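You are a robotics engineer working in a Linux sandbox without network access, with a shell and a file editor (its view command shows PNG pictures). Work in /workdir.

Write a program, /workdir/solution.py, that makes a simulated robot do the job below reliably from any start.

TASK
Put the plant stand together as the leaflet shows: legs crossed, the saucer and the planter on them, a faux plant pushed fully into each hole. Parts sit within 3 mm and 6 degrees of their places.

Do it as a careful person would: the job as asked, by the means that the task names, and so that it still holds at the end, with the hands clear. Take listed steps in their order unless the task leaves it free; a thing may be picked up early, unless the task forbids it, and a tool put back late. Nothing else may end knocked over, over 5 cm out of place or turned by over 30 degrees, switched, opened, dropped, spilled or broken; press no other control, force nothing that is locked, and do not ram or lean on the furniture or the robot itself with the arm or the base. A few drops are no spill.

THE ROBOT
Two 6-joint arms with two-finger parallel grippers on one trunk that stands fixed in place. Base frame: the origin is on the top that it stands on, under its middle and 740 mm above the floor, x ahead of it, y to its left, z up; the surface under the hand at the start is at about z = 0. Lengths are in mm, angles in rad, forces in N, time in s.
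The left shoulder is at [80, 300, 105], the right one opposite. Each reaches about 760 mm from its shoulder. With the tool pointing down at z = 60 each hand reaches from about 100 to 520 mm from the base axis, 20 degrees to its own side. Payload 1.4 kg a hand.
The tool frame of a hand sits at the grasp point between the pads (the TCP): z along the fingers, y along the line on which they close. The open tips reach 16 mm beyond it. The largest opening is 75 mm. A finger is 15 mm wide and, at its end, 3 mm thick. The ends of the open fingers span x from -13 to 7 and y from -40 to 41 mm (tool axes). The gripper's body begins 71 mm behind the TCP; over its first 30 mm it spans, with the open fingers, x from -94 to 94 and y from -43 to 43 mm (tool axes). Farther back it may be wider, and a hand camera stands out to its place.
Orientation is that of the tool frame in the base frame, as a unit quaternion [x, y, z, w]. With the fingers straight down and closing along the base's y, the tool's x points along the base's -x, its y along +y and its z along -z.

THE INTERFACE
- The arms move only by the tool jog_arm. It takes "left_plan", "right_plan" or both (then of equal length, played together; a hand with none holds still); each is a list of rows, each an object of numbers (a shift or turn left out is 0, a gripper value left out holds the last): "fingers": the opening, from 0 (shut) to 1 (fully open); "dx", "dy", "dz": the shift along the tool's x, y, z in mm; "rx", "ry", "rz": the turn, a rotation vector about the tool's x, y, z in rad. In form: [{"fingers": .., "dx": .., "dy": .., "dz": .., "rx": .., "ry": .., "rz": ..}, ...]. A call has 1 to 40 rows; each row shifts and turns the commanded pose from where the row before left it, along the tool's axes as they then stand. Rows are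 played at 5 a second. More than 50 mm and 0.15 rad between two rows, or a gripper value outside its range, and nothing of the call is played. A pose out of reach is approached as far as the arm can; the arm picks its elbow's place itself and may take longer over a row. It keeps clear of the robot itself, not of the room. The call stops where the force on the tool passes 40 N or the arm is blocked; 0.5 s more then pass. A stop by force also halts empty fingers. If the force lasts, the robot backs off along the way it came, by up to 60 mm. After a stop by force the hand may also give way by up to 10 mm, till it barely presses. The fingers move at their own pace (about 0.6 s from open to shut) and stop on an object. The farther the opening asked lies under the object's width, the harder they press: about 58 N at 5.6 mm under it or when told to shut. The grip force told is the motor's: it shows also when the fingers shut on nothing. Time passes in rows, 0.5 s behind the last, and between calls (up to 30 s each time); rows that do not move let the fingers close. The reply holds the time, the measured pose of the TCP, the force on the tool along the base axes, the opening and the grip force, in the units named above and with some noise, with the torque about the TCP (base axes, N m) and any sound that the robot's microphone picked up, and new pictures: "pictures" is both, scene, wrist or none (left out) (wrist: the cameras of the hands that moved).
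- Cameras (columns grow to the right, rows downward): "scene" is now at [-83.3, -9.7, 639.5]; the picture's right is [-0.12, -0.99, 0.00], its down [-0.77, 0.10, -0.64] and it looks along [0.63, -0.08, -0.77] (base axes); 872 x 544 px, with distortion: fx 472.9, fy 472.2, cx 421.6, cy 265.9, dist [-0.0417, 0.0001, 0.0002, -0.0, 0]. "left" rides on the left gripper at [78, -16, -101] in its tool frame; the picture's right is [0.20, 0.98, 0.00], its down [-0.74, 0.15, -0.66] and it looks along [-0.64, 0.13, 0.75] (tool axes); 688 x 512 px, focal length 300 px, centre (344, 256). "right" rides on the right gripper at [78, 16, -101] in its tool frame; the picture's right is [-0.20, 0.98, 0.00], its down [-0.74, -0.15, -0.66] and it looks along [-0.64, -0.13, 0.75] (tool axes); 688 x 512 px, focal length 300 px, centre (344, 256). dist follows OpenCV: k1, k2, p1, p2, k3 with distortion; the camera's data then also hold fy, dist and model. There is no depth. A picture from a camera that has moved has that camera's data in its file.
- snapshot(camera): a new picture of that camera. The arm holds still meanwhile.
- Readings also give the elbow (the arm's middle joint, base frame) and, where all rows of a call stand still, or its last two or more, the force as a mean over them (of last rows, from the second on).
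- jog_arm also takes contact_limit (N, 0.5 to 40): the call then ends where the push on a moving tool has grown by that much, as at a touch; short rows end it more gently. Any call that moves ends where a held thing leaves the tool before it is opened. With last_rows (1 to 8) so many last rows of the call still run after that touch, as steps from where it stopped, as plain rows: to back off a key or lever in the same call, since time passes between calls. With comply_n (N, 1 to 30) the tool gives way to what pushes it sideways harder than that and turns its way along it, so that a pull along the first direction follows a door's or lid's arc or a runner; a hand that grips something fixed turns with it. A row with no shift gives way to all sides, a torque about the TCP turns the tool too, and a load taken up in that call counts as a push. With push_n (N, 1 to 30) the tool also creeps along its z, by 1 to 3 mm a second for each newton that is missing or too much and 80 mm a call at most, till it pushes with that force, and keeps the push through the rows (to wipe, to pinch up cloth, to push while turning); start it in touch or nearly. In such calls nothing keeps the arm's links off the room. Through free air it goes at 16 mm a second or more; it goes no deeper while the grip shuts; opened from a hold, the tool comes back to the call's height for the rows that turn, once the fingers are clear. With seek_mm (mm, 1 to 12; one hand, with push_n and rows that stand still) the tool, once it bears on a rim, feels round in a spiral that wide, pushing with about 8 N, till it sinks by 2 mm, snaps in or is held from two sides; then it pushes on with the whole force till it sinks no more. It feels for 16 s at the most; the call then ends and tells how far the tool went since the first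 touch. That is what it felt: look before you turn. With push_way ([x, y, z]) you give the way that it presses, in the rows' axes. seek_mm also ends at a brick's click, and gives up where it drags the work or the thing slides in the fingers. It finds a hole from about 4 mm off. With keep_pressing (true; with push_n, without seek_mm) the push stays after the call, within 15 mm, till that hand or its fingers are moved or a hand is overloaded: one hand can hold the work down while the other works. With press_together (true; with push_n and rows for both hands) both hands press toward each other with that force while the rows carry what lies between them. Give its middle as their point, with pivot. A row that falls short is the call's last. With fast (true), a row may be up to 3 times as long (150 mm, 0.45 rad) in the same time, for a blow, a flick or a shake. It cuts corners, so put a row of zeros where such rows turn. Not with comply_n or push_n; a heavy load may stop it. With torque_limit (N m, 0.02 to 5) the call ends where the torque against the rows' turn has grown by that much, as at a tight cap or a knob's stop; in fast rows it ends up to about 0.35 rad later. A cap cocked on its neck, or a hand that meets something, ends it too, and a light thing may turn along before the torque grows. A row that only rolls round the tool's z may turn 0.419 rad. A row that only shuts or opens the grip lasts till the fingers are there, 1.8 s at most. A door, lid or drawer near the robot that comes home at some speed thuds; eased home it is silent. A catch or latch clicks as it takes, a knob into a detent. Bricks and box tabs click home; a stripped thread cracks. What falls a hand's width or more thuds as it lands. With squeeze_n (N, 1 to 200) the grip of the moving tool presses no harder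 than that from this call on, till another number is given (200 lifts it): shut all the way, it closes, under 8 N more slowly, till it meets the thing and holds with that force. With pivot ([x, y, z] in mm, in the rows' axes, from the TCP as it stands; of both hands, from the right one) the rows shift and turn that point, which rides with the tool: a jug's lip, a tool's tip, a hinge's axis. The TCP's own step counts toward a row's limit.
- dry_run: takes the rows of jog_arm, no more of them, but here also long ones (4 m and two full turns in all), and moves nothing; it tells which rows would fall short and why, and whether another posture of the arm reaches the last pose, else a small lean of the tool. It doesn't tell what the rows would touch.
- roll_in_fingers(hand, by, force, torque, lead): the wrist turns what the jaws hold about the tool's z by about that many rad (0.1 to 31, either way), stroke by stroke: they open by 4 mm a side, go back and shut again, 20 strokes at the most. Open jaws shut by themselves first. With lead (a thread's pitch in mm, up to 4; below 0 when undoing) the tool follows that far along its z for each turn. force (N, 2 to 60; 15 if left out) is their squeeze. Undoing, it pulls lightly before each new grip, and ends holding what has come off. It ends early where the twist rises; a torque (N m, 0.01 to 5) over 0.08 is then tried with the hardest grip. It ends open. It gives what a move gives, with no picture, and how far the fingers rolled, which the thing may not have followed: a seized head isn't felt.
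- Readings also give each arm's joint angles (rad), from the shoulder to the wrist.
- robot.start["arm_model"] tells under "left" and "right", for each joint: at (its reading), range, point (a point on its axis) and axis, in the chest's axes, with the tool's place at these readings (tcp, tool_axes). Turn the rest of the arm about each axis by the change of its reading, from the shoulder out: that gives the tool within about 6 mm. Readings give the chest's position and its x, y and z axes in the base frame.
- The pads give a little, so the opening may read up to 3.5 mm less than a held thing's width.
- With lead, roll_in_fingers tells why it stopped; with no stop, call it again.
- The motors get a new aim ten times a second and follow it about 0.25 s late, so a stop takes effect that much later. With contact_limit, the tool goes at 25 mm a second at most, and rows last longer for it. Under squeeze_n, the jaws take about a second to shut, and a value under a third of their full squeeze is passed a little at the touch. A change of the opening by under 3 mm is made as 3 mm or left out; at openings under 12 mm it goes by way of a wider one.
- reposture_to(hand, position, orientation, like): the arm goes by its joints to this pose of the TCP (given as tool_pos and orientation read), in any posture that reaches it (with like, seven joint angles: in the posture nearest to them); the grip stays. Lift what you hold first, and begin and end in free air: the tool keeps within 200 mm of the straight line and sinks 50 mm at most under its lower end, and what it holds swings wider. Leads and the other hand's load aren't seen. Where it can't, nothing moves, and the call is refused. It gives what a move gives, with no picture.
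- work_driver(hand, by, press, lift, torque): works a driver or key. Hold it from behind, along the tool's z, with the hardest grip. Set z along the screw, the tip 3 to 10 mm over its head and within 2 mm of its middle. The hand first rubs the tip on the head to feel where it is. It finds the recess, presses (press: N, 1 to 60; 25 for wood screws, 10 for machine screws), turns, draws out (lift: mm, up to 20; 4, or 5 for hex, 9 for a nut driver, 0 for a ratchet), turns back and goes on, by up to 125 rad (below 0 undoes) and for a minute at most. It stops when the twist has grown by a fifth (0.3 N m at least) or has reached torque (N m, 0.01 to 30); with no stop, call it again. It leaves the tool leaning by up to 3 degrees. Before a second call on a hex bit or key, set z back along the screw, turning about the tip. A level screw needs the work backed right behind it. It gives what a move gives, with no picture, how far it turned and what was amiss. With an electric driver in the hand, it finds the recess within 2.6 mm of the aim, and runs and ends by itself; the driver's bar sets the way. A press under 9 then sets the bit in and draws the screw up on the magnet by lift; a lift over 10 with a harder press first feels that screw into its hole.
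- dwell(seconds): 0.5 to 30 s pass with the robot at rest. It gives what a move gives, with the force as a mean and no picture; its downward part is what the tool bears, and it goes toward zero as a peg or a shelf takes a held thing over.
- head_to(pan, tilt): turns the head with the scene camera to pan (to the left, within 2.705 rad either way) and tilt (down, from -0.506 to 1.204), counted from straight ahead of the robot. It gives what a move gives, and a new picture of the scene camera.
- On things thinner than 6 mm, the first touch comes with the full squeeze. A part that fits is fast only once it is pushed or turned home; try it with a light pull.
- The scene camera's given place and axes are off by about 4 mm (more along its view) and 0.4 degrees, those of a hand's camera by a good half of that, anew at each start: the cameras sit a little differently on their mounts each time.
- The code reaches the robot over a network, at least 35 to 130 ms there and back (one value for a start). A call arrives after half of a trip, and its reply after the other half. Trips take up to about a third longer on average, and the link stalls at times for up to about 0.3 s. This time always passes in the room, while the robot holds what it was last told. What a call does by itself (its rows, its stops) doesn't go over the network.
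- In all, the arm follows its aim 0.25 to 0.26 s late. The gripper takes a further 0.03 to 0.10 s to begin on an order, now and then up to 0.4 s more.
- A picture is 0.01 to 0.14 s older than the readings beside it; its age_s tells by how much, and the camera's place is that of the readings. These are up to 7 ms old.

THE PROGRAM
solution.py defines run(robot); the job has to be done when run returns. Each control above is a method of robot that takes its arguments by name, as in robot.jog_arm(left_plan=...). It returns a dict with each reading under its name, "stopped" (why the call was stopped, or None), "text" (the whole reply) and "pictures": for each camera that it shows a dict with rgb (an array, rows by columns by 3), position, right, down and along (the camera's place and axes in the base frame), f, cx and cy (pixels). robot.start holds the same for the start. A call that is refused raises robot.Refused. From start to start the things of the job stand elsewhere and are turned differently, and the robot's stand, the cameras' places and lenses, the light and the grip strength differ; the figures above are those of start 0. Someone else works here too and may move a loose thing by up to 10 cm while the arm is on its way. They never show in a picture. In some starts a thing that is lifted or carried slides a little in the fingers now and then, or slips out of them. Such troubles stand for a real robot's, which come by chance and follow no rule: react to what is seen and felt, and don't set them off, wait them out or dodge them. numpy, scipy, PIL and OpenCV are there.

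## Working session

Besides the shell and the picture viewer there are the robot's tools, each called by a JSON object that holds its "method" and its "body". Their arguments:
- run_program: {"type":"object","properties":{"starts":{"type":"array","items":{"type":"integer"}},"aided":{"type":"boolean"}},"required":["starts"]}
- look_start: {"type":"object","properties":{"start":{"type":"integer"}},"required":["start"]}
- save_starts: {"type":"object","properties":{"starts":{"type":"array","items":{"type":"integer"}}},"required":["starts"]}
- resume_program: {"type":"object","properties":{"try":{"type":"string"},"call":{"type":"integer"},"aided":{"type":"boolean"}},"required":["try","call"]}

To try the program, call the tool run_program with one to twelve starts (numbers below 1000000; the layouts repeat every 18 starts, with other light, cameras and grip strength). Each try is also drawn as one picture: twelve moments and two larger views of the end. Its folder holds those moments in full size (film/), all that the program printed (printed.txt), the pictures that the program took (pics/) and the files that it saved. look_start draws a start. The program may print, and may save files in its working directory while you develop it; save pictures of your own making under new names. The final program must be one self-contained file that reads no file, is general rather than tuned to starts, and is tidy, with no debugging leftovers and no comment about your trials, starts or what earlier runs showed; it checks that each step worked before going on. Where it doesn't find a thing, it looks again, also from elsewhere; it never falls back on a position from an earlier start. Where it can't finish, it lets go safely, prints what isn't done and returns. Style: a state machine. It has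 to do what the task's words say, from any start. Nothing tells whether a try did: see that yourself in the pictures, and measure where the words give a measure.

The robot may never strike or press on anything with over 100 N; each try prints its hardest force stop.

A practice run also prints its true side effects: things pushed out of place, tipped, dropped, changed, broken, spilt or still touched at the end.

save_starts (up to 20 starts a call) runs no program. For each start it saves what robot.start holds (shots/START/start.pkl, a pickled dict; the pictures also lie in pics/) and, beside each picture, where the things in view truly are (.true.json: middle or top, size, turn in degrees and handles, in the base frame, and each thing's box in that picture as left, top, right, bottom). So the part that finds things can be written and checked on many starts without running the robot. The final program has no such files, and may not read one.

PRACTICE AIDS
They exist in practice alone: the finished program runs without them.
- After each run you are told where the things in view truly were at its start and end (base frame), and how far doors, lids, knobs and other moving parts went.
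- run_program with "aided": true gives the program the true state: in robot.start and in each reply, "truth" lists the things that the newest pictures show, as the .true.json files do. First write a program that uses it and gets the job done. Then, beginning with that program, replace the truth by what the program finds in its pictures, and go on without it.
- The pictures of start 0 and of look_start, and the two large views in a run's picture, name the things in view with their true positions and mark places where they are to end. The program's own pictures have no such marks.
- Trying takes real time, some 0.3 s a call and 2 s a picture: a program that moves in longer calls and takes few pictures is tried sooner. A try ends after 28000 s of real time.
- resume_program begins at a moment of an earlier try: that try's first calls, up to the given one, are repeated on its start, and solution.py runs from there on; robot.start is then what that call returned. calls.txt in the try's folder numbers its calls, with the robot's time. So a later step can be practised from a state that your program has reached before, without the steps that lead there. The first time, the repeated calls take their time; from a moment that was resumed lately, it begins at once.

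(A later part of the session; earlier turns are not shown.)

View /workdir/runs/036_start111/film.png

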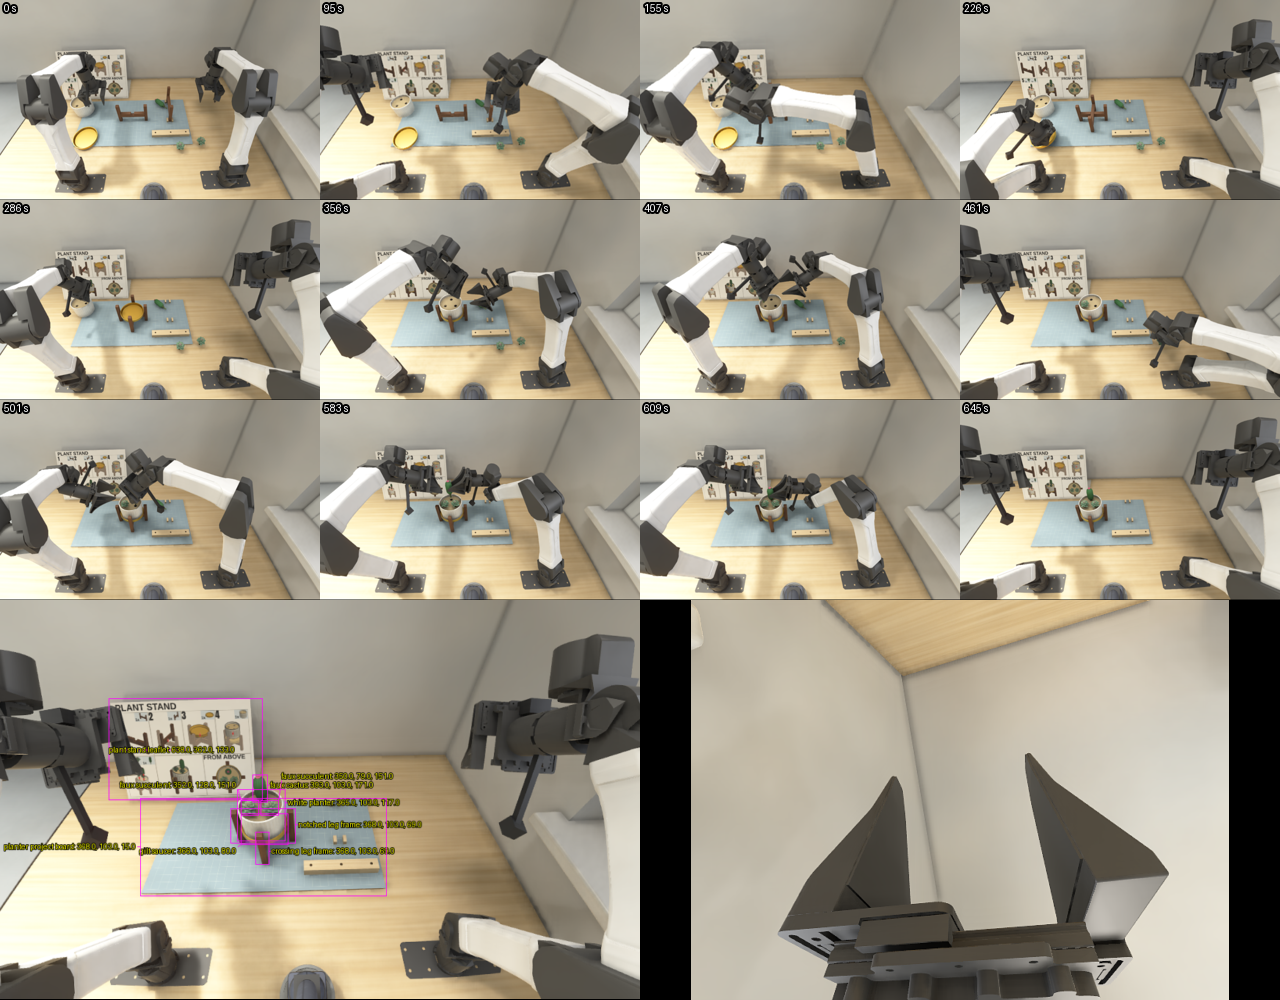

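View /workdir/runs/036_start117/film.png

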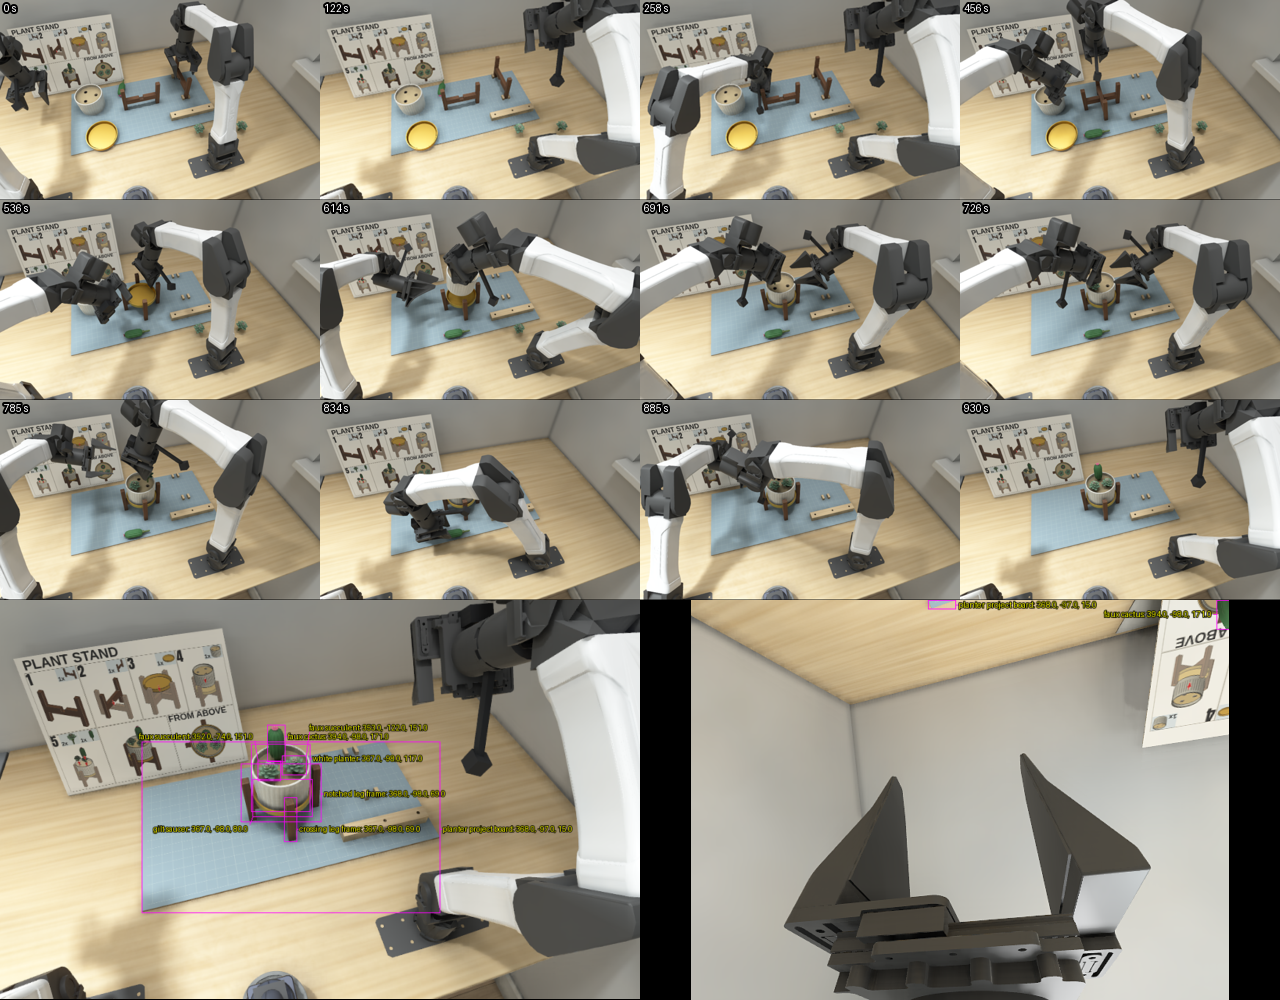

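```bash
cd /workdir; ls shots | head -3; f=$(ls shots/*/pics/*scene.true.json | head -1); head -c 700 $f; echo; tail -3 runs/036_start111/calls.txt; cat src/m_job.py
```

```text
0
1
10
{"time_s": 0.0, "things": [{"name": "crossing leg frame", "centre": [428.0, -197.0, 69.0], "size": [155.0, 16.0, 125.0], "yaw": 0.0, "tilt": 0, "foot_top_z": [6.0, 131.0], "box": [476, 179, 515, 299]}, {"name": "gilt saucer", "centre": [266.0, 264.0, 14.0], "size": [120.0, 120.0, 16.0], "yaw": 158.0, "tilt": 0, "foot_top_z": [6.0, 22.0], "box": [157, 335, 246, 415]}, {"name": "white planter", "centre": [435.0, 290.0, 47.0], "size": [110.0, 110.0, 82.0], "yaw": 170.0, "tilt": 0, "foot_top_z": [6.0, 88.0], "box": [152, 231, 236, 312]}, {"name": "faux cactus", "centre": [436.0, 11.0, 21.0], "size": [29.0, 29.0, 98.0], "yaw": 13.0, "tilt": 90, "foot_top_z": [6.0, 35.0], "box": [341, 252, 399, 27
321 636.1 s jog_arm
322 642.3 s jog_arm
323 644.6 s jog_arm
# ---------------------------------------------------------------- the job
# A part that fits tightly swings in on an arc that is in line with its place at the height IN_LINE.

IN_LINE, NOTCH_DEPTH = 18.0, 12.4


class Builder(Planner):
    """The job as a state machine: each state takes one step, checks it and returns the next."""

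    def __init__(self, robot):
        super().__init__(robot, place_board(robot.start['pictures']['scene']), robot.start)
        self.calibrated = False
        self.surveys = self.seatings = 0
        self.arm = self.thing = self.hold = self.grasp = self.goal = None
        self.way, self.height = Z, HOVER

    def run(self):
        state, troubles = self.start, 0
        while state:
            try:
                state = state()
            except Exception as trouble:
                print(f'{state.__name__}: {trouble}')
                troubles += 1
                state = None if state == self.finish else self.recover if troubles < 40 else self.finish
        missing = [thing.kind.name for thing in self.things if not thing.done]
        print('Not in place: ' + ', '.join(missing) if missing else 'The plant stand is put together.')

    def start(self):
        """Lift both hands from where they start, which may be close above a part."""
        for arm in self.arms:
            poses = [tool_pose(arm.T[:3, 3] + up * Z, heading(self.base), lean)
                     for up, lean in ((20, 0), (60, 0.25), (110, 0.45))]
            self.follow(arm, arm.model.solve(np.array(poses)), 20)
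            self.anchor(arm)
        return self.learn

    def learn(self):
        """Calibrate both arms on the board's grid, and find the parts in the same pictures."""
        views = []
        for arm in self.arms:
            self.rest(self.other(arm))
            self.rest(arm)
            views += self.calibrate(arm)
        self.calibrated = True
        self.rest(self.arms[1])
        self.locate(views + self.look([]))
        return self.choose

    def survey(self):
        """Look for what is lost: first round where it was, then everywhere, each time from new places."""
        self.surveys += 1
        if self.surveys > 4:
            return self.finish
        last, views = self.lost()[0].last_rest, []
        for arm in self.arms:
            self.rest(arm)
        for arm in self.arms:
            spots = np.array(list(product((-210, -70, 70), SIDE[arm.hand] * np.array([40, 200, 360]))))
            spots = spots + self.random.normal(0, 35, spots.shape)
            if self.surveys == 1 and last is not None:
                spots = last[:2, 3] + circles([(45, 0)], 3)[:, :2]
            for k, _ in enumerate(self.tour(arm, () if arm.held else spots)):
                views += self.look([arm], k == 2)
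            self.rest(arm)
        views += self.look([])
        self.update(views)
        self.locate(views)
        return self.choose

    def choose(self):
        """Pick the next part in the leaflet's order, and the hand and the grasp for it."""
        if self.lost():
            return self.survey
        self.surveys = 0
        self.judge()
        for arm in self.arms:
            if arm.held:
                self.arm, self.thing = arm, arm.held
                return self.decide
        for thing in self.agenda():
            cost, *choice = self.fetching(thing)
            if np.isfinite(cost):
                self.way, self.height, self.arm, self.hold, spin = choice
                self.thing, self.grasp = thing, thing.kind.turns[spin] @ thing.kind.grasps[self.hold]
                thing.tries.append((self.arm, thing.T @ self.grasp))
                return self.approach
        return self.finish

    def approach(self):
        """Come down to the grasp, looking on the way whether the part is still there, and still out of its place."""
        arm, thing = self.arm, self.thing
        if not self.other(arm).held:
            self.rest(self.other(arm))
        goal = planned = self.where(thing) @ self.grasp
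        away = lambda length: shift(*length * self.way) @ goal
        self.grip(arm, thing.kind.openings[self.hold])
        self.travel(arm, arm.model.solve(away(self.height)))
        for height in (0.5 * self.height, 0):
            self.observe([arm], thing)
            if height and self.engaged(thing):
                self.judge()
                if thing.done:
                    return self.choose
            goal = self.where(thing) @ self.grasp
            Q = arm.model.solve(goal[None])
            if (norm(gap(planned, goal)[3:]) > 12 or joint_room(Q) < 0
                    or self.room(arm, Q, self.obstacles(arm, (thing, self.other(arm)))) < 0):
                raise Trouble(f'the {thing.kind.name} has moved')
            if not height:
                self.settle(arm, away(0.5 * self.height), allowed=spread(1.5, [1, 1, 5]), tries=4)
            self.glide(arm, away(height))
        if norm(self.settle(arm, goal, allowed=spread(1.5, 1), tries=5)[3:]) > 4:
            raise Trouble(f'the hand does not get to the {thing.kind.name}')
        return self.take_hold

    def take_hold(self):
        """Shut the fingers, check their width, and lift the part or take it from the other hand."""
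        arm, thing, kind = self.arm, self.thing, self.thing.kind
        giver, engaged, width = self.holder(thing), self.engaged(thing), kind.widths[self.hold]
        self.grip(arm, 0, kind.squeeze)
        if arm.width < EMPTY or abs(arm.width - width) > 6 + width / 15:
            self.grip(arm, kind.openings[self.hold])
            raise Trouble(f'the fingers missed the {kind.name}')
        thing.last_rest = thing.last_rest if giver else thing.T
        arm.held, thing.T, thing.done, self.seatings = thing, inv(self.grasp), False, 0
        if giver:
            giver.held = None
            self.grip(giver, kind.openings[thing.hold])
            self.glide(giver, shift(*-HOVER * self.where(thing)[:3, 2]) @ giver.T)
        thing.hold = self.hold
        if engaged:
            self.watch()
            return self.seat
        self.back_away(arm, 10 if giver else 25, self.way)
        return self.decide

    def decide(self):
        """See how the part sits in the hand, and whether it can go to its place like that."""
        arm, thing = self.arm, self.thing
        self.update(self.look([arm]), [thing])
        if self.lost():
            return self.survey
        self.rest(self.other(arm))
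        if thing.match > FAINT and self.due(thing) and self.vacant(thing) and np.isfinite(thing.kind.costs[thing.hold]):
            cost, self.goal = self.aim(arm, self.places()[thing], thing.kind.rise, -0.4)
            if np.isfinite(cost):
                return self.carry
            if thing.kind.by_stem[thing.hold]:
                return self.offer
        return self.park

    def offer(self):
        """Hold a plant out by its stem, for the other hand to take by the head."""
        meeting = self.meeting(self.arm)
        if not meeting:
            return self.park
        posture, self.hold, spin = meeting
        self.travel(self.arm, posture)
        self.observe([self.arm], self.thing)
        self.arm, self.grasp = self.other(self.arm), self.thing.kind.turns[spin] @ self.thing.kind.grasps[self.hold]
        self.way, self.height = Z, HOVER
        return self.approach

    def park(self):
        """Set the part down on a free spot of the board."""
        arm, tool = self.arm, self.parking(self.arm)
        self.travel(arm, arm.model.solve(raised(tool, HOVER)))
        self.glide(arm, raised(tool, 10))
        self.settle(arm, raised(tool, 10), allowed=spread(2, 3), tries=3)
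        self.swing(arm, np.zeros(3), tool[2, 3] - 2 - arm.T[2, 3], False)
        self.let_go(arm, HOVER)
        self.observe([arm], self.thing)
        return self.choose

    def target(self):
        """The tool pose, near the present one, that puts the held part in its place."""
        cost, tool = self.aim(self.arm, self.places()[self.thing], 0.45 * self.thing.kind.rise, -1.2, steady=True)
        if np.isinf(cost):
            raise Trouble(f'the {self.thing.kind.name} does not get to its place as it is held')
        return tool

    def joint(self):
        """The point of the held part that meets the part below, in the tool frame."""
        return apply(self.thing.T, self.thing.kind.joint)

    def lead_in(self, height):
        """The tool pose at a height above the part's place from which the shoulder alone swings it in."""
        arm, kind = self.arm, self.thing.kind
        straight = IN_LINE if kind.pushes else 0
        posture = arm.model.solve(raised(self.target(), straight))
        return arm.model.tool(arm.swung(posture, self.joint(), height - straight))

    def watch(self, elsewhere=False):
        """Bring the other hand's camera to see the part go in, from across the first one's view."""
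        arm, other, thing, tool = self.arm, self.other(self.arm), self.thing, self.target()
        postures = arm.model.solve(np.array([raised(tool, share * thing.kind.rise) for share in (0, 0.5, 1)]))
        points = apply(raised(tool, 10) @ thing.T, thing.kind.skin[::len(thing.kind.skin) // 40])
        sight = lambda T: unit(points.mean(0) - T[..., :3, 3])
        first, last = sight(tool @ arm.model.mount), sight(other.T @ other.model.mount)
        across = lambda T: 2 * (sight(T) @ first)**2 + 4 * elsewhere * (sight(T) @ last)**8
        self.viewpoint(other, points, (150, 340), (15, 55), across, thing,
                       [body for q in postures[joint_room(postures) > -1] for body in arm_bodies(arm, q)])

    def inspect(self):
        """Measure the held part and the one it goes onto with all cameras."""
        k = min(self.things.index(self.thing), 4)
        needed = self.thing, *self.things[k - 1:k]
        self.observe([self.arm, self.other(self.arm)], *needed, strict=not self.engaged(self.thing))

    def carry(self):
        """Bring the part over its place, a little high at first, as the arm sags under it."""
        arm, kind = self.arm, self.thing.kind
        self.skim(arm, self.goal)
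        self.travel(arm, arm.model.solve(raised(self.goal, kind.rise)))
        self.watch()
        self.height = 1.15 * kind.entry + 6
        self.inspect()
        self.glide(arm, self.lead_in(self.height + 7))
        return self.align

    def align(self):
        """Look and step in turn till the part is lined up."""
        arm, play = self.arm, self.thing.kind.play
        allowed = spread(1.8, [play, play, 4])
        for patience in (1, 1.2, 1.4, 1.7, 2, 3):
            self.inspect()
            goal, point = self.lead_in(self.height), shift(*self.joint())
            error = max(norm((gap(arm.T @ point, goal @ point) / allowed).reshape(2, 3)))
            if error < patience:
                return self.lower
            if error > 8 / play:
                self.glide(arm, goal)
            self.settle(arm, goal, self.joint(), 0.7 * patience * allowed)
        raise Trouble(f'the {self.thing.kind.name} does not line up')

    def lower(self):
        """Swing the part in, a little way at first, and go on only if nothing holds it up.

        A stem gets a second, longer push, as the mouth of its hole guides it in.
        """
        arm, kind, tool, point = self.arm, self.thing.kind, self.target(), self.joint()
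        height = lambda: apply(arm.T, point)[2] - apply(tool, point)[2]
        if height() > kind.entry:
            self.swing(arm, point, kind.entry - 9 - height(), False)
            if kind.is_plant and height() > kind.entry - 4:
                self.glide(arm, raised(tool, 4), 6, False)
            if height() > kind.entry - 4:
                return self.back_off
            if kind is CROSSING:
                return self.mesh
        if kind.pushes:
            self.glide(arm, raised(tool, -2), 6, False)
        else:
            self.swing(arm, point, -2.5 - height(), False)
        return self.seat

    def mesh(self):
        """Ease the crossing frame's notch over the other frame's neck, and see that it doesn't ride on it."""
        self.swing(self.arm, self.joint(), NOTCH_DEPTH - 5.5 - self.misfit(self.thing)[1], False)
        self.inspect()
        return self.lower if self.misfit(self.thing)[1] < NOTCH_DEPTH - 2.5 else self.back_off

    def seat(self):
        """Push the part home if it needs that, and see whether it is in its place."""
        arm, thing, kind = self.arm, self.thing, self.thing.kind
        for force in kind.pushes or (0,):
            if force and self.engaged(thing):
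                self.press(arm, self.joint(), force)
            self.inspect()
            if self.misfit(thing)[1] < 1.7:
                break
        near = (self.misfit(thing) < ([2.5, 4, 6] if kind.pushes else [1.1, 2.3, 3])).all()
        if self.engaged(thing) and (near or kind.is_plant or self.seatings > 2):
            return self.centre if kind.is_plant else self.release
        return self.back_off

    def centre(self):
        """Slide the planter, which gives way a little to each stem, back to the stand's middle by the held plant."""
        for patience in (1.1, 1.3, 1.6, 2):
            offset = self.offset(self.things[3]) * LEVEL
            if norm(offset) < patience:
                break
            self.shove(self.arm, self.joint(), offset.clip(-2.5, 2.5))
            self.inspect()
        return self.release

    def back_off(self):
        """Raise the part for another try: just off its seat if it is in, else clear, to be seen from elsewhere."""
        arm, thing, kind = self.arm, self.thing, self.thing.kind
        self.seatings += 1
        stays_in = self.engaged(thing) and not kind.pushes
        self.height = 5 if stays_in else 1.15 * kind.entry + 6
        self.swing(arm, self.joint(), self.height - self.misfit(thing)[1], False)
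        if self.seatings > 6:
            return self.park
        if not stays_in:
            self.watch(elsewhere=True)
        return self.align

    def let_go(self, arm, rise):
        thing = arm.held
        thing.T, arm.held = self.where(thing), None
        self.grip(arm, thing.kind.releases[thing.hold], thing.kind.squeeze)
        self.swing(arm, np.zeros(3), 12)
        self.lift(arm, rise - 12)

    def release(self):
        """Let go, draw back and measure how the part has come to rest."""
        thing = self.thing
        self.let_go(self.arm, thing.kind.rise)
        thing.placings += 1
        thing.T = shift(*apply(thing.T, thing.kind.middle)) @ turn(2, heading(thing.T)) @ shift(*-thing.kind.middle)
        self.inspect()
        return self.choose

    def recover(self):
        """After any trouble: note what has slipped out, get clear and take up the thread."""
        self.take(self.robot.dwell(seconds=1))
        for arm in sorted(self.arms, key=lambda arm: bool(arm.held)):
            thing = arm.held
            if thing and arm.width < EMPTY:
                thing.T, thing.last_rest, arm.held = None, self.where(thing), None
            if self.room(arm, arm.q[None], self.obstacles(arm, (self.other(arm),))) < MARGIN:
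                self.back_away(arm, HOVER, self.way)
            if arm.adrift:
                self.anchor(arm)
        return self.choose if self.calibrated else self.learn

    def finish(self):
        """Set down what is still held, and take the hands away."""
        for arm in self.arms:
            if arm.held:
                drops = np.arange(0, 400, 4.0)
                points = apply(raised(self.where(arm.held), -drops), arm.held.kind.skin)
                touch = distance(GROUND + self.fixtures + self.parts([arm.held]), points).min(1) < 2
                self.glide(arm, raised(arm.T, -drops[touch.argmax()]), 6, False)
                self.let_go(arm, HOVER)
        for arm in self.arms:
            self.rest(arm)
```

```bash
cd /workdir; cat src/k_plans.py; cat src/f_things.py
```

```text
# ---------------------------------------------------------------- plans

HOVER = 55.0
SAUCER_HEIGHT, PLANTER_HEIGHT, STEM_LENGTH = 66.1, 69.5, 22.0
PASSING, PARKING = 4.0, 9.0
TOLERANCE = np.array([3.0, 3.0, 5.5])


class Planner(Looker):
    """Works out where the parts belong, and with which hand and hold they can get there."""

    def places(self):
        """Each thing's place, given where those under it have come to be."""
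        notched, crossing, saucer, planter, *plants = self.things
        joint = lambda thing, planned: apply(thing.T, thing.kind.joint)[:2] if thing.done else planned
        axes = turn(2, wrap(heading(notched.T) + np.pi / 2, np.pi) if notched.done else 0)
        first = joint(notched, np.zeros(2))
        middle = (first + joint(crossing, first)) / 2
        between = middle + 0.3 * (joint(saucer, middle) - middle).clip(-1.5, 1.5)
        places = {notched: turn(2, np.pi / 2), crossing: shift(*first) @ axes,
                  saucer: shift(*middle, SAUCER_HEIGHT) @ axes, planter: shift(*between, PLANTER_HEIGHT) @ axes}
        pot = PLANTER.nearest(planter.T, axes) if planter.done else places[planter]
        places.update({plant: pot @ shift(*HOLES[plant.hole] - STEM_LENGTH * Z) for plant in plants})
        return places

    def offset(self, thing):
        """The way from a thing's middle to that of its place."""
        return apply(self.places()[thing] - self.where(thing), thing.kind.middle)

    def misfit(self, thing):
        """How far a thing is from its place: on the level and in height in mm, and in degrees."""
        kind, T, offset = thing.kind, self.where(thing), self.offset(thing)
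        error = gap(kind.nearest(self.places()[thing], T), T)[:3]
        return np.array([norm(offset[:2]), abs(offset[2]), norm(error[:2] if len(kind.turns) > 3 else error) / DEG])

    def engaged(self, thing):
        """Whether a thing has gone in where it belongs, even if not all the way."""
        return (self.misfit(thing) < [7, 8 if thing.kind is PLANTER else 17, 12]).all()

    def judge(self):
        """Tell which parts are in place, from the bottom up. One that bears another is left as it is.

        The cactus also stands for the planter, which can be slid back to the middle by it at the end.
        """
        for k, thing in enumerate(self.things):
            covered = k < 3 and self.engaged(self.things[k + 1])
            if k == 0:
                fits = covered or (self.misfit(thing) < [30, 4, 15]).all() and tilt(thing.T) < 4 * DEG
            else:
                slack = min(1 + 0.4 * thing.done + 0.15 * len(thing.tries[1:]), 1.7)
                limit = np.maximum(slack * thing.kind.close, thing.done * TOLERANCE)
                fits = self.engaged(thing) and (covered or (self.misfit(thing) < limit).all())
            if thing.kind is CACTUS and all(other.done for other in self.things[:k]):
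                fits = fits and norm(self.offset(self.things[3]) * LEVEL) < 1.5 + 0.4 * thing.placings
            thing.done = fits and not self.holder(thing) and self.due(thing)

    def due(self, thing):
        """Whether all that a thing rests on is in place."""
        return all(part.done for part in self.things[:min(self.things.index(thing), 4)])

    def costs(self, arm, kind, T, grasps, openings, rise, bodies, spare=1.0):
        """The cost of each grasp, in each of the part's like turns, with the part at T.

        The hand has to come and go straight, by the vector rise, with room and reach to spare.
        What can't be done costs infinity.
        """
        tools = T @ kind.turns @ grasps[:, None]
        costs = np.where(tools[..., 2, 2] < 0.3, 0, np.inf)
        for share, opening in product((0, 1, 0.5, 0.2), np.unique(openings)):
            live = np.isfinite(costs) & (openings == opening)[:, None]
            poses, skin = shift(*share * rise) @ tools[live], hand_skin(arm.hand, opening)
            Q = arm.model.solve(poses, 3)
            cost, good = np.full(len(Q), np.inf), joint_room(Q) > 0.035 + 0.025 * spare
            good[good] = (poses[good, 2] @ np.c_[skin, np.ones(len(skin))].T).min(1) > TABLE
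            room, own = (self.clearance(arm, Q[good], each, opening) for each in (bodies, kind.at(T)))
            cramp = np.exp(-joint_room(Q[good]) / 0.1) + 2 * np.exp(-room / 4) + np.exp(-own / 2)
            cramp += 3 * ramp(own, 12, 6) * (share == 1) + 2 * ramp(Q[good, 2] - LOW[2], 0.6, 0.15)
            cost[good] = np.where((room > 2 * spare) & (own > 3 * spare - 2), cramp, np.inf)
            costs[live] = np.maximum(costs[live], cost)
        return costs

    def picks(self, thing, T, layout=(), spare=1.0, way=Z):
        """For each arm the costs of taking a thing at T, coming by a way. What was tried before costs more."""
        kind, costs = thing.kind, {}
        for arm in self.arms:
            bodies = self.obstacles(arm, (thing, self.other(arm)), layout)
            costs[arm] = self.costs(arm, kind, T, kind.grasps, kind.openings, HOVER * spare * way, bodies, spare)
        for arm, tool in thing.tries:
            apart = (T @ kind.turns @ kind.grasps[:, None] - tool) * [2, 2, 2, 0.02]
            costs[arm] += 3 * np.exp(-(apart**2).sum((2, 3)) / 2)
        return costs

    def puts(self, thing, T, layout=()):
        """For each arm the cost of setting a thing down at T with each grasp."""
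        kind, costs = thing.kind, {}
        for arm in self.arms:
            bodies = self.obstacles(arm, (thing, self.other(arm)), layout)
            costs[arm] = self.costs(arm, kind, T, kind.grasps, kind.releases, kind.rise * Z, bodies).min(1) + kind.costs
        return costs

    def best_pick(self, kind, T, picks, puts):
        """The cheapest way to begin: (cost, arm, grasp number, turn number).

        A part goes to its place directly, by way of the other hand, or is first set down elsewhere.
        """
        upward = lambda T: (T @ kind.turns @ kind.grasps[:, None])[..., 2, :]
        rests = np.concatenate([upward(kind.grounded(R)) for R in kind.rests(T)], 1)
        too_low = rests[..., 3] + (rests[..., :3] @ hand_skin('left', 20)[::3].T).min(2) < 0.7
        awkward = 3 * (kind.by_stem | np.isinf(kind.costs)) + (20 * (1 + rests[..., 2])**2 + 20 * too_low).min(1)
        parked, options = PARKING + 3 * (1 + upward(T)[..., 2]) + awkward[:, None], []
        for arm in self.arms:
            passed = np.where(kind.by_stem, PASSING + kind.costs + puts[self.other(arm)].min(), np.inf)
            total = picks[arm] + np.minimum(np.minimum(puts[arm], passed)[:, None], parked)
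            options.append((total.min(), arm, *np.unravel_index(total.argmin(), total.shape)))
        return min(options, key=lambda option: option[0])

    def fetching(self, thing):
        """How best to fetch a thing, if need be with less room: (cost, way, hover, arm, grasp number, turn number)."""
        kind, due, options = thing.kind, self.due(thing), [(np.inf,)]
        puts = self.puts(thing, self.places()[thing]) if due else dict.fromkeys(self.arms, np.inf + kind.costs)
        for spare, (k, way) in product((1, 0.65, 0.35), enumerate(kind.ways_out(thing.T))):
            poses = shift(*np.outer(way, (0, 15, 30, 45))) @ thing.T
            gaps = distance(self.parts([thing]), apply(poses, kind.skin)).min(1)
            extra = 4 * (1 - spare) + 0.3 * k + 5 * (gaps.min() < min(gaps[0], 0) - 1)
            if min(option[0] for option in options) > extra + (PASSING if due else PARKING) + 2:
                cost, *choice = self.best_pick(kind, thing.T, self.picks(thing, thing.T, (), spare, way), puts)
                options.append((cost + extra, way, HOVER * spare, *choice))
        return min(options, key=lambda option: option[0])

    def agenda(self):
        """The things that may be taken next, the likeliest first.

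        These are: what is in the stand's way, what is due, and what lies close to that.
        """
        todo = [thing for thing in self.things if not thing.done]
        due = [thing for thing in todo if self.due(thing)]
        later = [thing for thing in todo if thing not in due and len(thing.tries) < 5]
        yield from (thing for thing in later if self.in_the_way(thing))
        loose = [thing for thing in due if thing.kind is SUCCULENT and not self.engaged(thing)]
        if len(loose) == 2:
            first = self.share_holes(loose)
            due.sort(key=lambda thing: thing is not first)
        yield from (thing for thing in due if len(thing.tries) < 14)
        for thing in later:
            if distance(due[0].kind.at(due[0].T), apply(thing.T, thing.kind.skin), 100.0).min() < 90:
                yield thing

    def vacant(self, thing):
        """Whether no loose thing lies in a thing's place."""
        loose = self.parts([other for other in self.things if other.done or other is thing or self.engaged(other)])
        return distance(loose, apply(self.places()[thing], thing.kind.skin)).min() > 3

    def share_holes(self, pair):
        """Give the succulents their holes and their order so that the first is not in the second's way."""
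        picks = {thing: self.picks(thing, thing.T, spare=0.7) for thing in pair}
        holes, options = {thing.hole: self.places()[thing] for thing in pair}, []
        for a, b in permutations(holes):
            puts = self.puts(pair[0], holes[a]), self.puts(pair[1], holes[b], {pair[0]: holes[a]})
            for order in permutations(pair):
                costs = [self.best_pick(SUCCULENT, thing.T, picks[thing], put)[0] for thing, put in zip(order, puts)]
                cost = costs[0] + min(costs[1], 30)
                options.append((cost, order, (a, b)))
        _, order, numbers = min(options, key=lambda option: option[0])
        for thing, number in zip(order, numbers):
            thing.hole = number
        return order[0]

    def outlook(self, thing, T, puts):
        """The cost of bringing a thing from T to its place once all before it are in theirs."""
        layout = self.ahead(thing)
        others = [body for other in layout for body in other.kind.at(layout[other])]
        if distance(others, apply(T, thing.kind.skin)).min() < 8:
            return np.inf
        return self.best_pick(thing.kind, T, self.picks(thing, T, layout), puts)[0]

    def ahead(self, thing):
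        """The places of the things that go in before a thing."""
        places = self.places()
        return {other: places[other] for other in self.things[:self.things.index(thing)]}

    def in_the_way(self, thing):
        """Whether a loose thing near the stand's place has to be moved before the stand grows."""
        if self.engaged(thing) or norm(apply(thing.T, thing.kind.skin)[:, :2]).min() > 130:
            return False
        layout = self.ahead(thing)
        return self.outlook(thing, thing.T, self.puts(thing, self.places()[thing], layout)) > PARKING

    def aim(self, arm, goal, rise, spare, steady=False):
        """The cost and the tool pose for setting an arm's load down at a goal. steady: the hand is to turn little."""
        thing, kind = arm.held, arm.held.kind
        bodies = self.obstacles(arm, (self.other(arm),))
        costs = self.costs(arm, kind, goal, inv(thing.T)[None], kind.releases[[thing.hold]], rise * Z, bodies, spare)[0]
        tools = goal @ kind.turns @ inv(thing.T)
        costs += np.nan_to_num(norm((arm.model.solve(tools) - arm.q) * EFFORT)) / 600
        if steady:
            angles = np.array([norm(gap(arm.T, tool)[:3]) for tool in tools])
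            costs += np.where(angles < 35 * DEG, 6 * angles, np.inf)
        return costs.min(), tools[costs.argmin()]

    def free_spots(self, thing, rests):
        """Yield poses at which a thing could rest, each with a cost: roomy ones first, the board's cheapest."""
        kind = thing.kind
        taken = (self.fixtures + self.parts([thing]) + self.parts([thing], self.ahead(thing))
                 + [(PLINTH, arm.model.root) for arm in self.arms])
        for k in range(4000):
            T = shift(*self.random.uniform([-250, -380], [200, 380])) @ turn(2, self.random.uniform(-np.pi, np.pi))
            T = kind.grounded(T @ rests[k % len(rests)] @ shift(*-kind.middle))
            P = apply(T, kind.skin)
            inside = (BOARD - abs(P[:, :2])).min(1)
            cost = 0 if inside.min() > 10 else 1.5 if inside.max() < -10 else 3
            if ((not cost or k % 3 == 0 and (cost < 3 or k > 1500)) and norm(P[:, :2]).min() > 110
                    and distance(taken, P, 30.0).min() > (28 if k < 1500 else 15)):
                yield T, cost

    def parking(self, arm):
        """A tool pose that sets the held thing down on a free spot from which it goes on well."""
        thing, kind, options = arm.held, arm.held.kind, []
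        puts = self.puts(thing, self.places()[thing], self.ahead(thing))
        for rests in (kind.rests(thing.last_rest), kind.lies[:1 + (kind is SUCCULENT)]):
            for T, extra in islice(self.free_spots(thing, rests), 250):
                cost, tool = self.aim(arm, T, HOVER, 0.3)
                if np.isfinite(cost):
                    options.append((extra + cost + min(self.outlook(thing, T, puts), 30), tool))
                if len(options) > 70 or len(options) > 8 and min(cost for cost, _ in options) < PASSING:
                    break
            if options:
                return min(options, key=lambda option: option[0])[1]
        return thing.last_rest @ inv(thing.T)

    def meeting(self, giver):
        """A posture in which to hold a plant out to the other hand, with that hand's grasp and turn, if any."""
        thing, kind, taker = giver.held, giver.held.kind, self.other(giver)
        puts = self.puts(thing, self.places()[thing])[taker]
        holds = np.flatnonzero(np.isfinite(puts))
        uniform = lambda *limits: self.random.uniform(*limits, 3000)
        T = (self.base @ shift(uniform(160, 420), uniform(-200, 200), uniform(110, 280))
             @ turn(2, SIDE[taker.hand] * uniform(0.6, 2.5)) @ turn(1, uniform(0.4, 1.5))
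             @ turn(2, uniform(-np.pi, np.pi)))
        Q = giver.model.solve(T @ inv(thing.T), 3)
        cost = norm((Q - giver.q) * EFFORT) / 600 + T[:, 2, 3] / 150 + 3 * np.exp(-joint_room(Q) / 0.2)
        order = np.argsort(cost)[:150]
        away = giver.model.solve(T[order] @ shift(z=-HOVER) @ inv(thing.T), 3)
        order = order[np.minimum(joint_room(Q[order]), joint_room(away)) > 0.1]
        order = order[self.room(giver, Q[order], self.obstacles(giver, (taker,))) > MARGIN + 8]
        best = (np.inf,)
        for k in order[:40] if len(holds) else ():
            bodies = self.obstacles(taker, (thing, giver)) + arm_bodies(giver, Q[k])
            total = self.costs(taker, kind, T[k], kind.grasps[holds], kind.openings[holds], HOVER * Z, bodies)
            total += puts[holds, None] + cost[k]
            if total.min() < best[0]:
                hold, spin = np.unravel_index(total.argmin(), total.shape)
                best = total.min(), Q[k], holds[hold], spin
        return best[1:]
# ---------------------------------------------------------------- things

def pinches(point, closing, leans, depth=0.0):
    """Tool poses that close on a point along the y axis of closing, leaning about that axis."""
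    return shift(*point) @ closing @ turn(1, -np.asarray(leans) * DEG) @ DOWN @ shift(z=-depth)


def core(corners):
    """Points spread over a convex piece, a little under its surface."""
    middle, size = (corners.max(0) + corners.min(0)) / 2, np.ptp(corners, axis=0)
    return middle + (Hull(corners).skin(np.median(size) / 5 + 8) - middle) * np.maximum(1 - 7 / size, 0)


class Kind:
    """What is known of one kind of part, in its own frame, whose z axis is upright when in place.

    solids: the room it takes. shapes: (corners, colour, roughness) of each convex piece as seen.
    holds: (tool poses, width, opening, cost of putting it in place so) for each way to hold it.
    folds: how many turns about z leave it the same. lies: how it may lie, in degrees about x and y.
    waist: the height about which it looks much the same when upside down, if it does.
    entry: how far above its place it has to be lined up. rise: where it is clear of the stand.
    joint: the point that meets the part below. pushes: the forces to seat it with, in turn.
    play: how closely it has to be lined up. close: how near its place it should end, on the level
    and in height in mm, and in degrees.
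    """

    def __init__(self, name, solids, shapes, holds, folds, lies, entry, rise, joint=0, pushes=(),
                 squeeze=200, play=0.8, close=(1.6, 2, 3.5), waist=None):
        self.name, self.solids, self.shapes, self.waist = name, solids, shapes, waist
        self.lies = [turn(0, x * DEG) @ turn(1, y * DEG) for x, y in lies]
        self.entry, self.rise, self.joint = entry, rise, joint * Z
        self.pushes, self.squeeze, self.play, self.close = pushes, squeeze, play, np.array(close)
        self.turns = turn(2, np.arange(folds) * 2 * np.pi / folds)
        self.grasps = np.concatenate([poses for poses, *_ in holds])
        self.widths, self.openings, self.costs = (
            np.concatenate([np.broadcast_to(hold[i], len(hold[0])) for hold in holds]) for i in (1, 2, 3))
        self.releases = np.maximum(self.widths + 12, 22)
        self.by_stem = self.widths == STEM_WIDTH
        self.is_plant = self.by_stem.any()
        self.skin = np.concatenate([solid.skin(7) for solid in solids])
        self.middle, self.size = Z * self.skin[:, 2].max() / 2, np.median(np.ptp(self.skin, axis=0))
        self.colour, self.samples = shapes[0][1], []
        for colour in dict.fromkeys(colour for _, colour, _ in shapes if colour != 'soil'):
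            pieces = [corners for corners, own, _ in shapes if own == colour]
            points = np.concatenate([[P.mean(0)] if colour == 'hole' else core(P) for P in pieces])
            self.samples.append((colour, points, 0.6 if self.samples else 1.0))

    def at(self, T):
        return [(solid, T) for solid in self.solids]

    def rests(self, T):
        """The turns in which the part may be set down for a while, after it lay at T."""
        return np.array([pose(T[:3, :3])] if self is SUCCULENT else self.lies[:1 + (self in (NOTCHED, CROSSING))])

    def ways_out(self, T):
        """The directions from which a hand may come to the part at T: slanting ones too by the stand."""
        outward = apply(T, self.middle) * LEVEL
        slants = (1.5, 0.6, 0.2) if 25 < norm(outward) < 170 else ()
        return [T[:3, 2] if self is PLANTER else Z] + [unit(unit(outward) + slant * Z) for slant in slants]

    def grounded(self, T):
        """T raised or lowered till the part rests on the board or the table."""
        P = apply(T, self.skin)
        return shift(z=(np.where((abs(P[:, :2]) < BOARD).all(1), 0, TABLE) - P[:, 2]).max()) @ T

    def nearest(self, T, other):
        """Of the poses that look like T, the one that is turned most like another."""
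        like = T @ self.turns
        return like[np.argmax((like[:, :3, :3] * other[:3, :3]).sum((1, 2)))]


def leg_frame(name, neck, pushes):
    posts = [box((s * 61.5, s * 77.5), (-8, 8), (0, 125)) for s in (1, -1)]
    bars = [box((s * 8.3, s * 61.5), (-8, 8), (40.3, 65.2)) for s in (1, -1)] + [box((-8.3, 8.3), (-8, 8), neck)]
    bevelled = [np.array([corner - np.sign(corner - post.corners.mean(0)) * (1.5 - 1.35 * axis)
                          for corner in post.corners for axis in np.eye(3)]) for post in posts]
    shapes = [(corners, 'wood', 0.2) for corners in bevelled + [bar.corners for bar in bars]]
    holds = [(pinches((69.5, 0, z), turn(2, k * np.pi / 2), AROUND, depth), 16, 40, 0.3 * (k % 2) + cost)
             for k in range(4) for z, depth, cost in ((108, 3, 0), (108, 13, 2), (17, 13, np.inf))]
    return Kind(name, posts + bars, shapes, holds, folds=2, lies=[(0, 0), (90, 0), (180, 0), (0, 90)],
                entry=25, rise=90, joint=46, pushes=pushes, waist=52.7)


def rim_holds(radius, tips, width, angles):
    """Pinches on a rim, with the fingers' tips at a height that is just clear of the floor inside it."""
    return [(turn(2, a * DEG) @ pinches((radius, 0, tips + 6.5 * np.sin(abs(lean) * DEG)),
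                                        turn(2, side * np.pi / 2), [lean], 15.4), width, 22, abs(lean) / 100)
            for a in angles for side in (1, -1) for lean in range(-20, 51, 10)]


def plant(name, bulk, head, roughness, tilts, holds):
    stalk = [Ring(0, 3, 0, 22), Ring(0, 5.9, 22, 32)]
    shapes = [(circles(head, 36), name, roughness), (circles([(2.4, 0), (3, 1), (3, 22)], 24), 'stem', 0.15),
              (stalk[1].corners, 'stem', 0.3)]
    leans = np.arange(-40, 41, 10)
    by_stem = (pinches((0, 0, 24), shift(), 180 + leans, 12), STEM_WIDTH, 34, abs(leans) / 60)
    to_shift = (pinches((0, 0, 13), shift(), range(90, 181, 15), 12), 6, 22, np.inf)
    return Kind(name, stalk + [Hull(circles(bulk, 16))], shapes, holds + [by_stem, to_shift],
                folds=36, lies=[(angle, 0) for angle in tilts], entry=22, rise=45,
                pushes=(12, 20, 28), squeeze=20, play=1.3, close=(4.5, 2, 8))


def head_holds(height, most, depth, width, opening):
    """Pinches on a plant's head, leaning by less than most degrees."""
    leans = AROUND[abs(AROUND) < most]
    return pinches((0, 0, height), shift(), leans, depth), width, opening, abs(leans) / 60


AROUND = np.arange(-170, 181, 10)
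STEM_WIDTH = 9
HOLES = circles([(28, 68.7)], 3)
CACTUS_BODY = [(9, 32), (13, 36), (14.9, 42), (14.9, 80), (14.2, 85), (12, 91), (7, 95.7)]

NOTCHED = leg_frame('notched leg frame', (40.3, 52.5), ())
CROSSING = leg_frame('crossing leg frame', (53, 65.2), (3, 6))
SAUCER = Kind('saucer', [Ring(0, 60, 0, 3.5), Ring(56.7, 60, 0, 16)],
              [(circles([(58, 0), (60, 3), (60, 15.2), (59, 16)], 72), 'gold', 0.2)],
              rim_holds(58.3, 6.8, 4, [0]), folds=72, lies=[(0, 0)], entry=60, rise=75)
PLANTER = Kind('planter', [Ring(0, 54, 0, 68.7), Ring(50.5, 55, 40, 82)],
               [(circles([(52.6, 0), (54.9, 66), (54.9, 81), (54.3, 82)], 72), 'white', 0.3)]
               + [(hole + circles([(6.6, 0)], 24), 'hole', 0.1) for hole in HOLES]
               + [(circles([(50.5, 82)], 72), 'soil', 0.3)],
               rim_holds(52.7, 70.7, 4, range(0, 120, 10)), folds=3, lies=[(0, 0), (90, 0)],
               entry=56, rise=72, waist=41)
CACTUS = plant('cactus', CACTUS_BODY, CACTUS_BODY, 0.5, (90,), [head_holds(z, 140, 8, 29, 48) for z in (60, 78)])
SUCCULENT = plant('succulent', [(6, 31), (21, 36), (17, 46), (10, 54), (4, 57)],
                  [(6, 33), (18.5, 38), (16.8, 46), (9, 54), (4, 56)], 1.8, (0, 70, 100, 125, 150, 170),
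                  [head_holds(40, 80, 6, 42, 62)])


class Thing:
    """A part and its pose T: in the world, in the tool frame of the arm that holds it, or None if lost.

    tries: the arm and the tool pose of each time that a hand went for it.
    placings: how often it was let go in its place.
    """

    def __init__(self, kind, hole=None):
        self.kind, self.hole = kind, hole
        self.T = self.last_rest = None
        self.done, self.match, self.hold = False, 0.0, 0
        self.tries, self.placings = [], 0


GROUND = [(box((-900, 900), (-1200, 1200), (-300, TABLE)), shift()),
          (box((-150, 150), (-300, 300), (-100, 0)), shift())]


def fixtures(base):
    """The blocks on the board, the leaflet, the wall and the head's pole."""
    leaflet = Hull([(x, y, z) for y in (-30, 520) for x, z in ((164, TABLE), (352, 270), (380, 270), (380, TABLE))])
    board = [box((-101, -75), (-301, -99), (-50, 25)), leaflet]
    board += [box((x - 12, x + 12), (-217, -183), (-50, 11)) for x in (-9.5, 129.5)]
    robot = [box((-500, 1200), (-900, -555), (-100, 900)), Ring(0, 34, -50, 700), Ring(0, 55, -50, 30)]
    return [(solid, shift()) for solid in board] + [(solid, base @ shift(10)) for solid in robot]
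```

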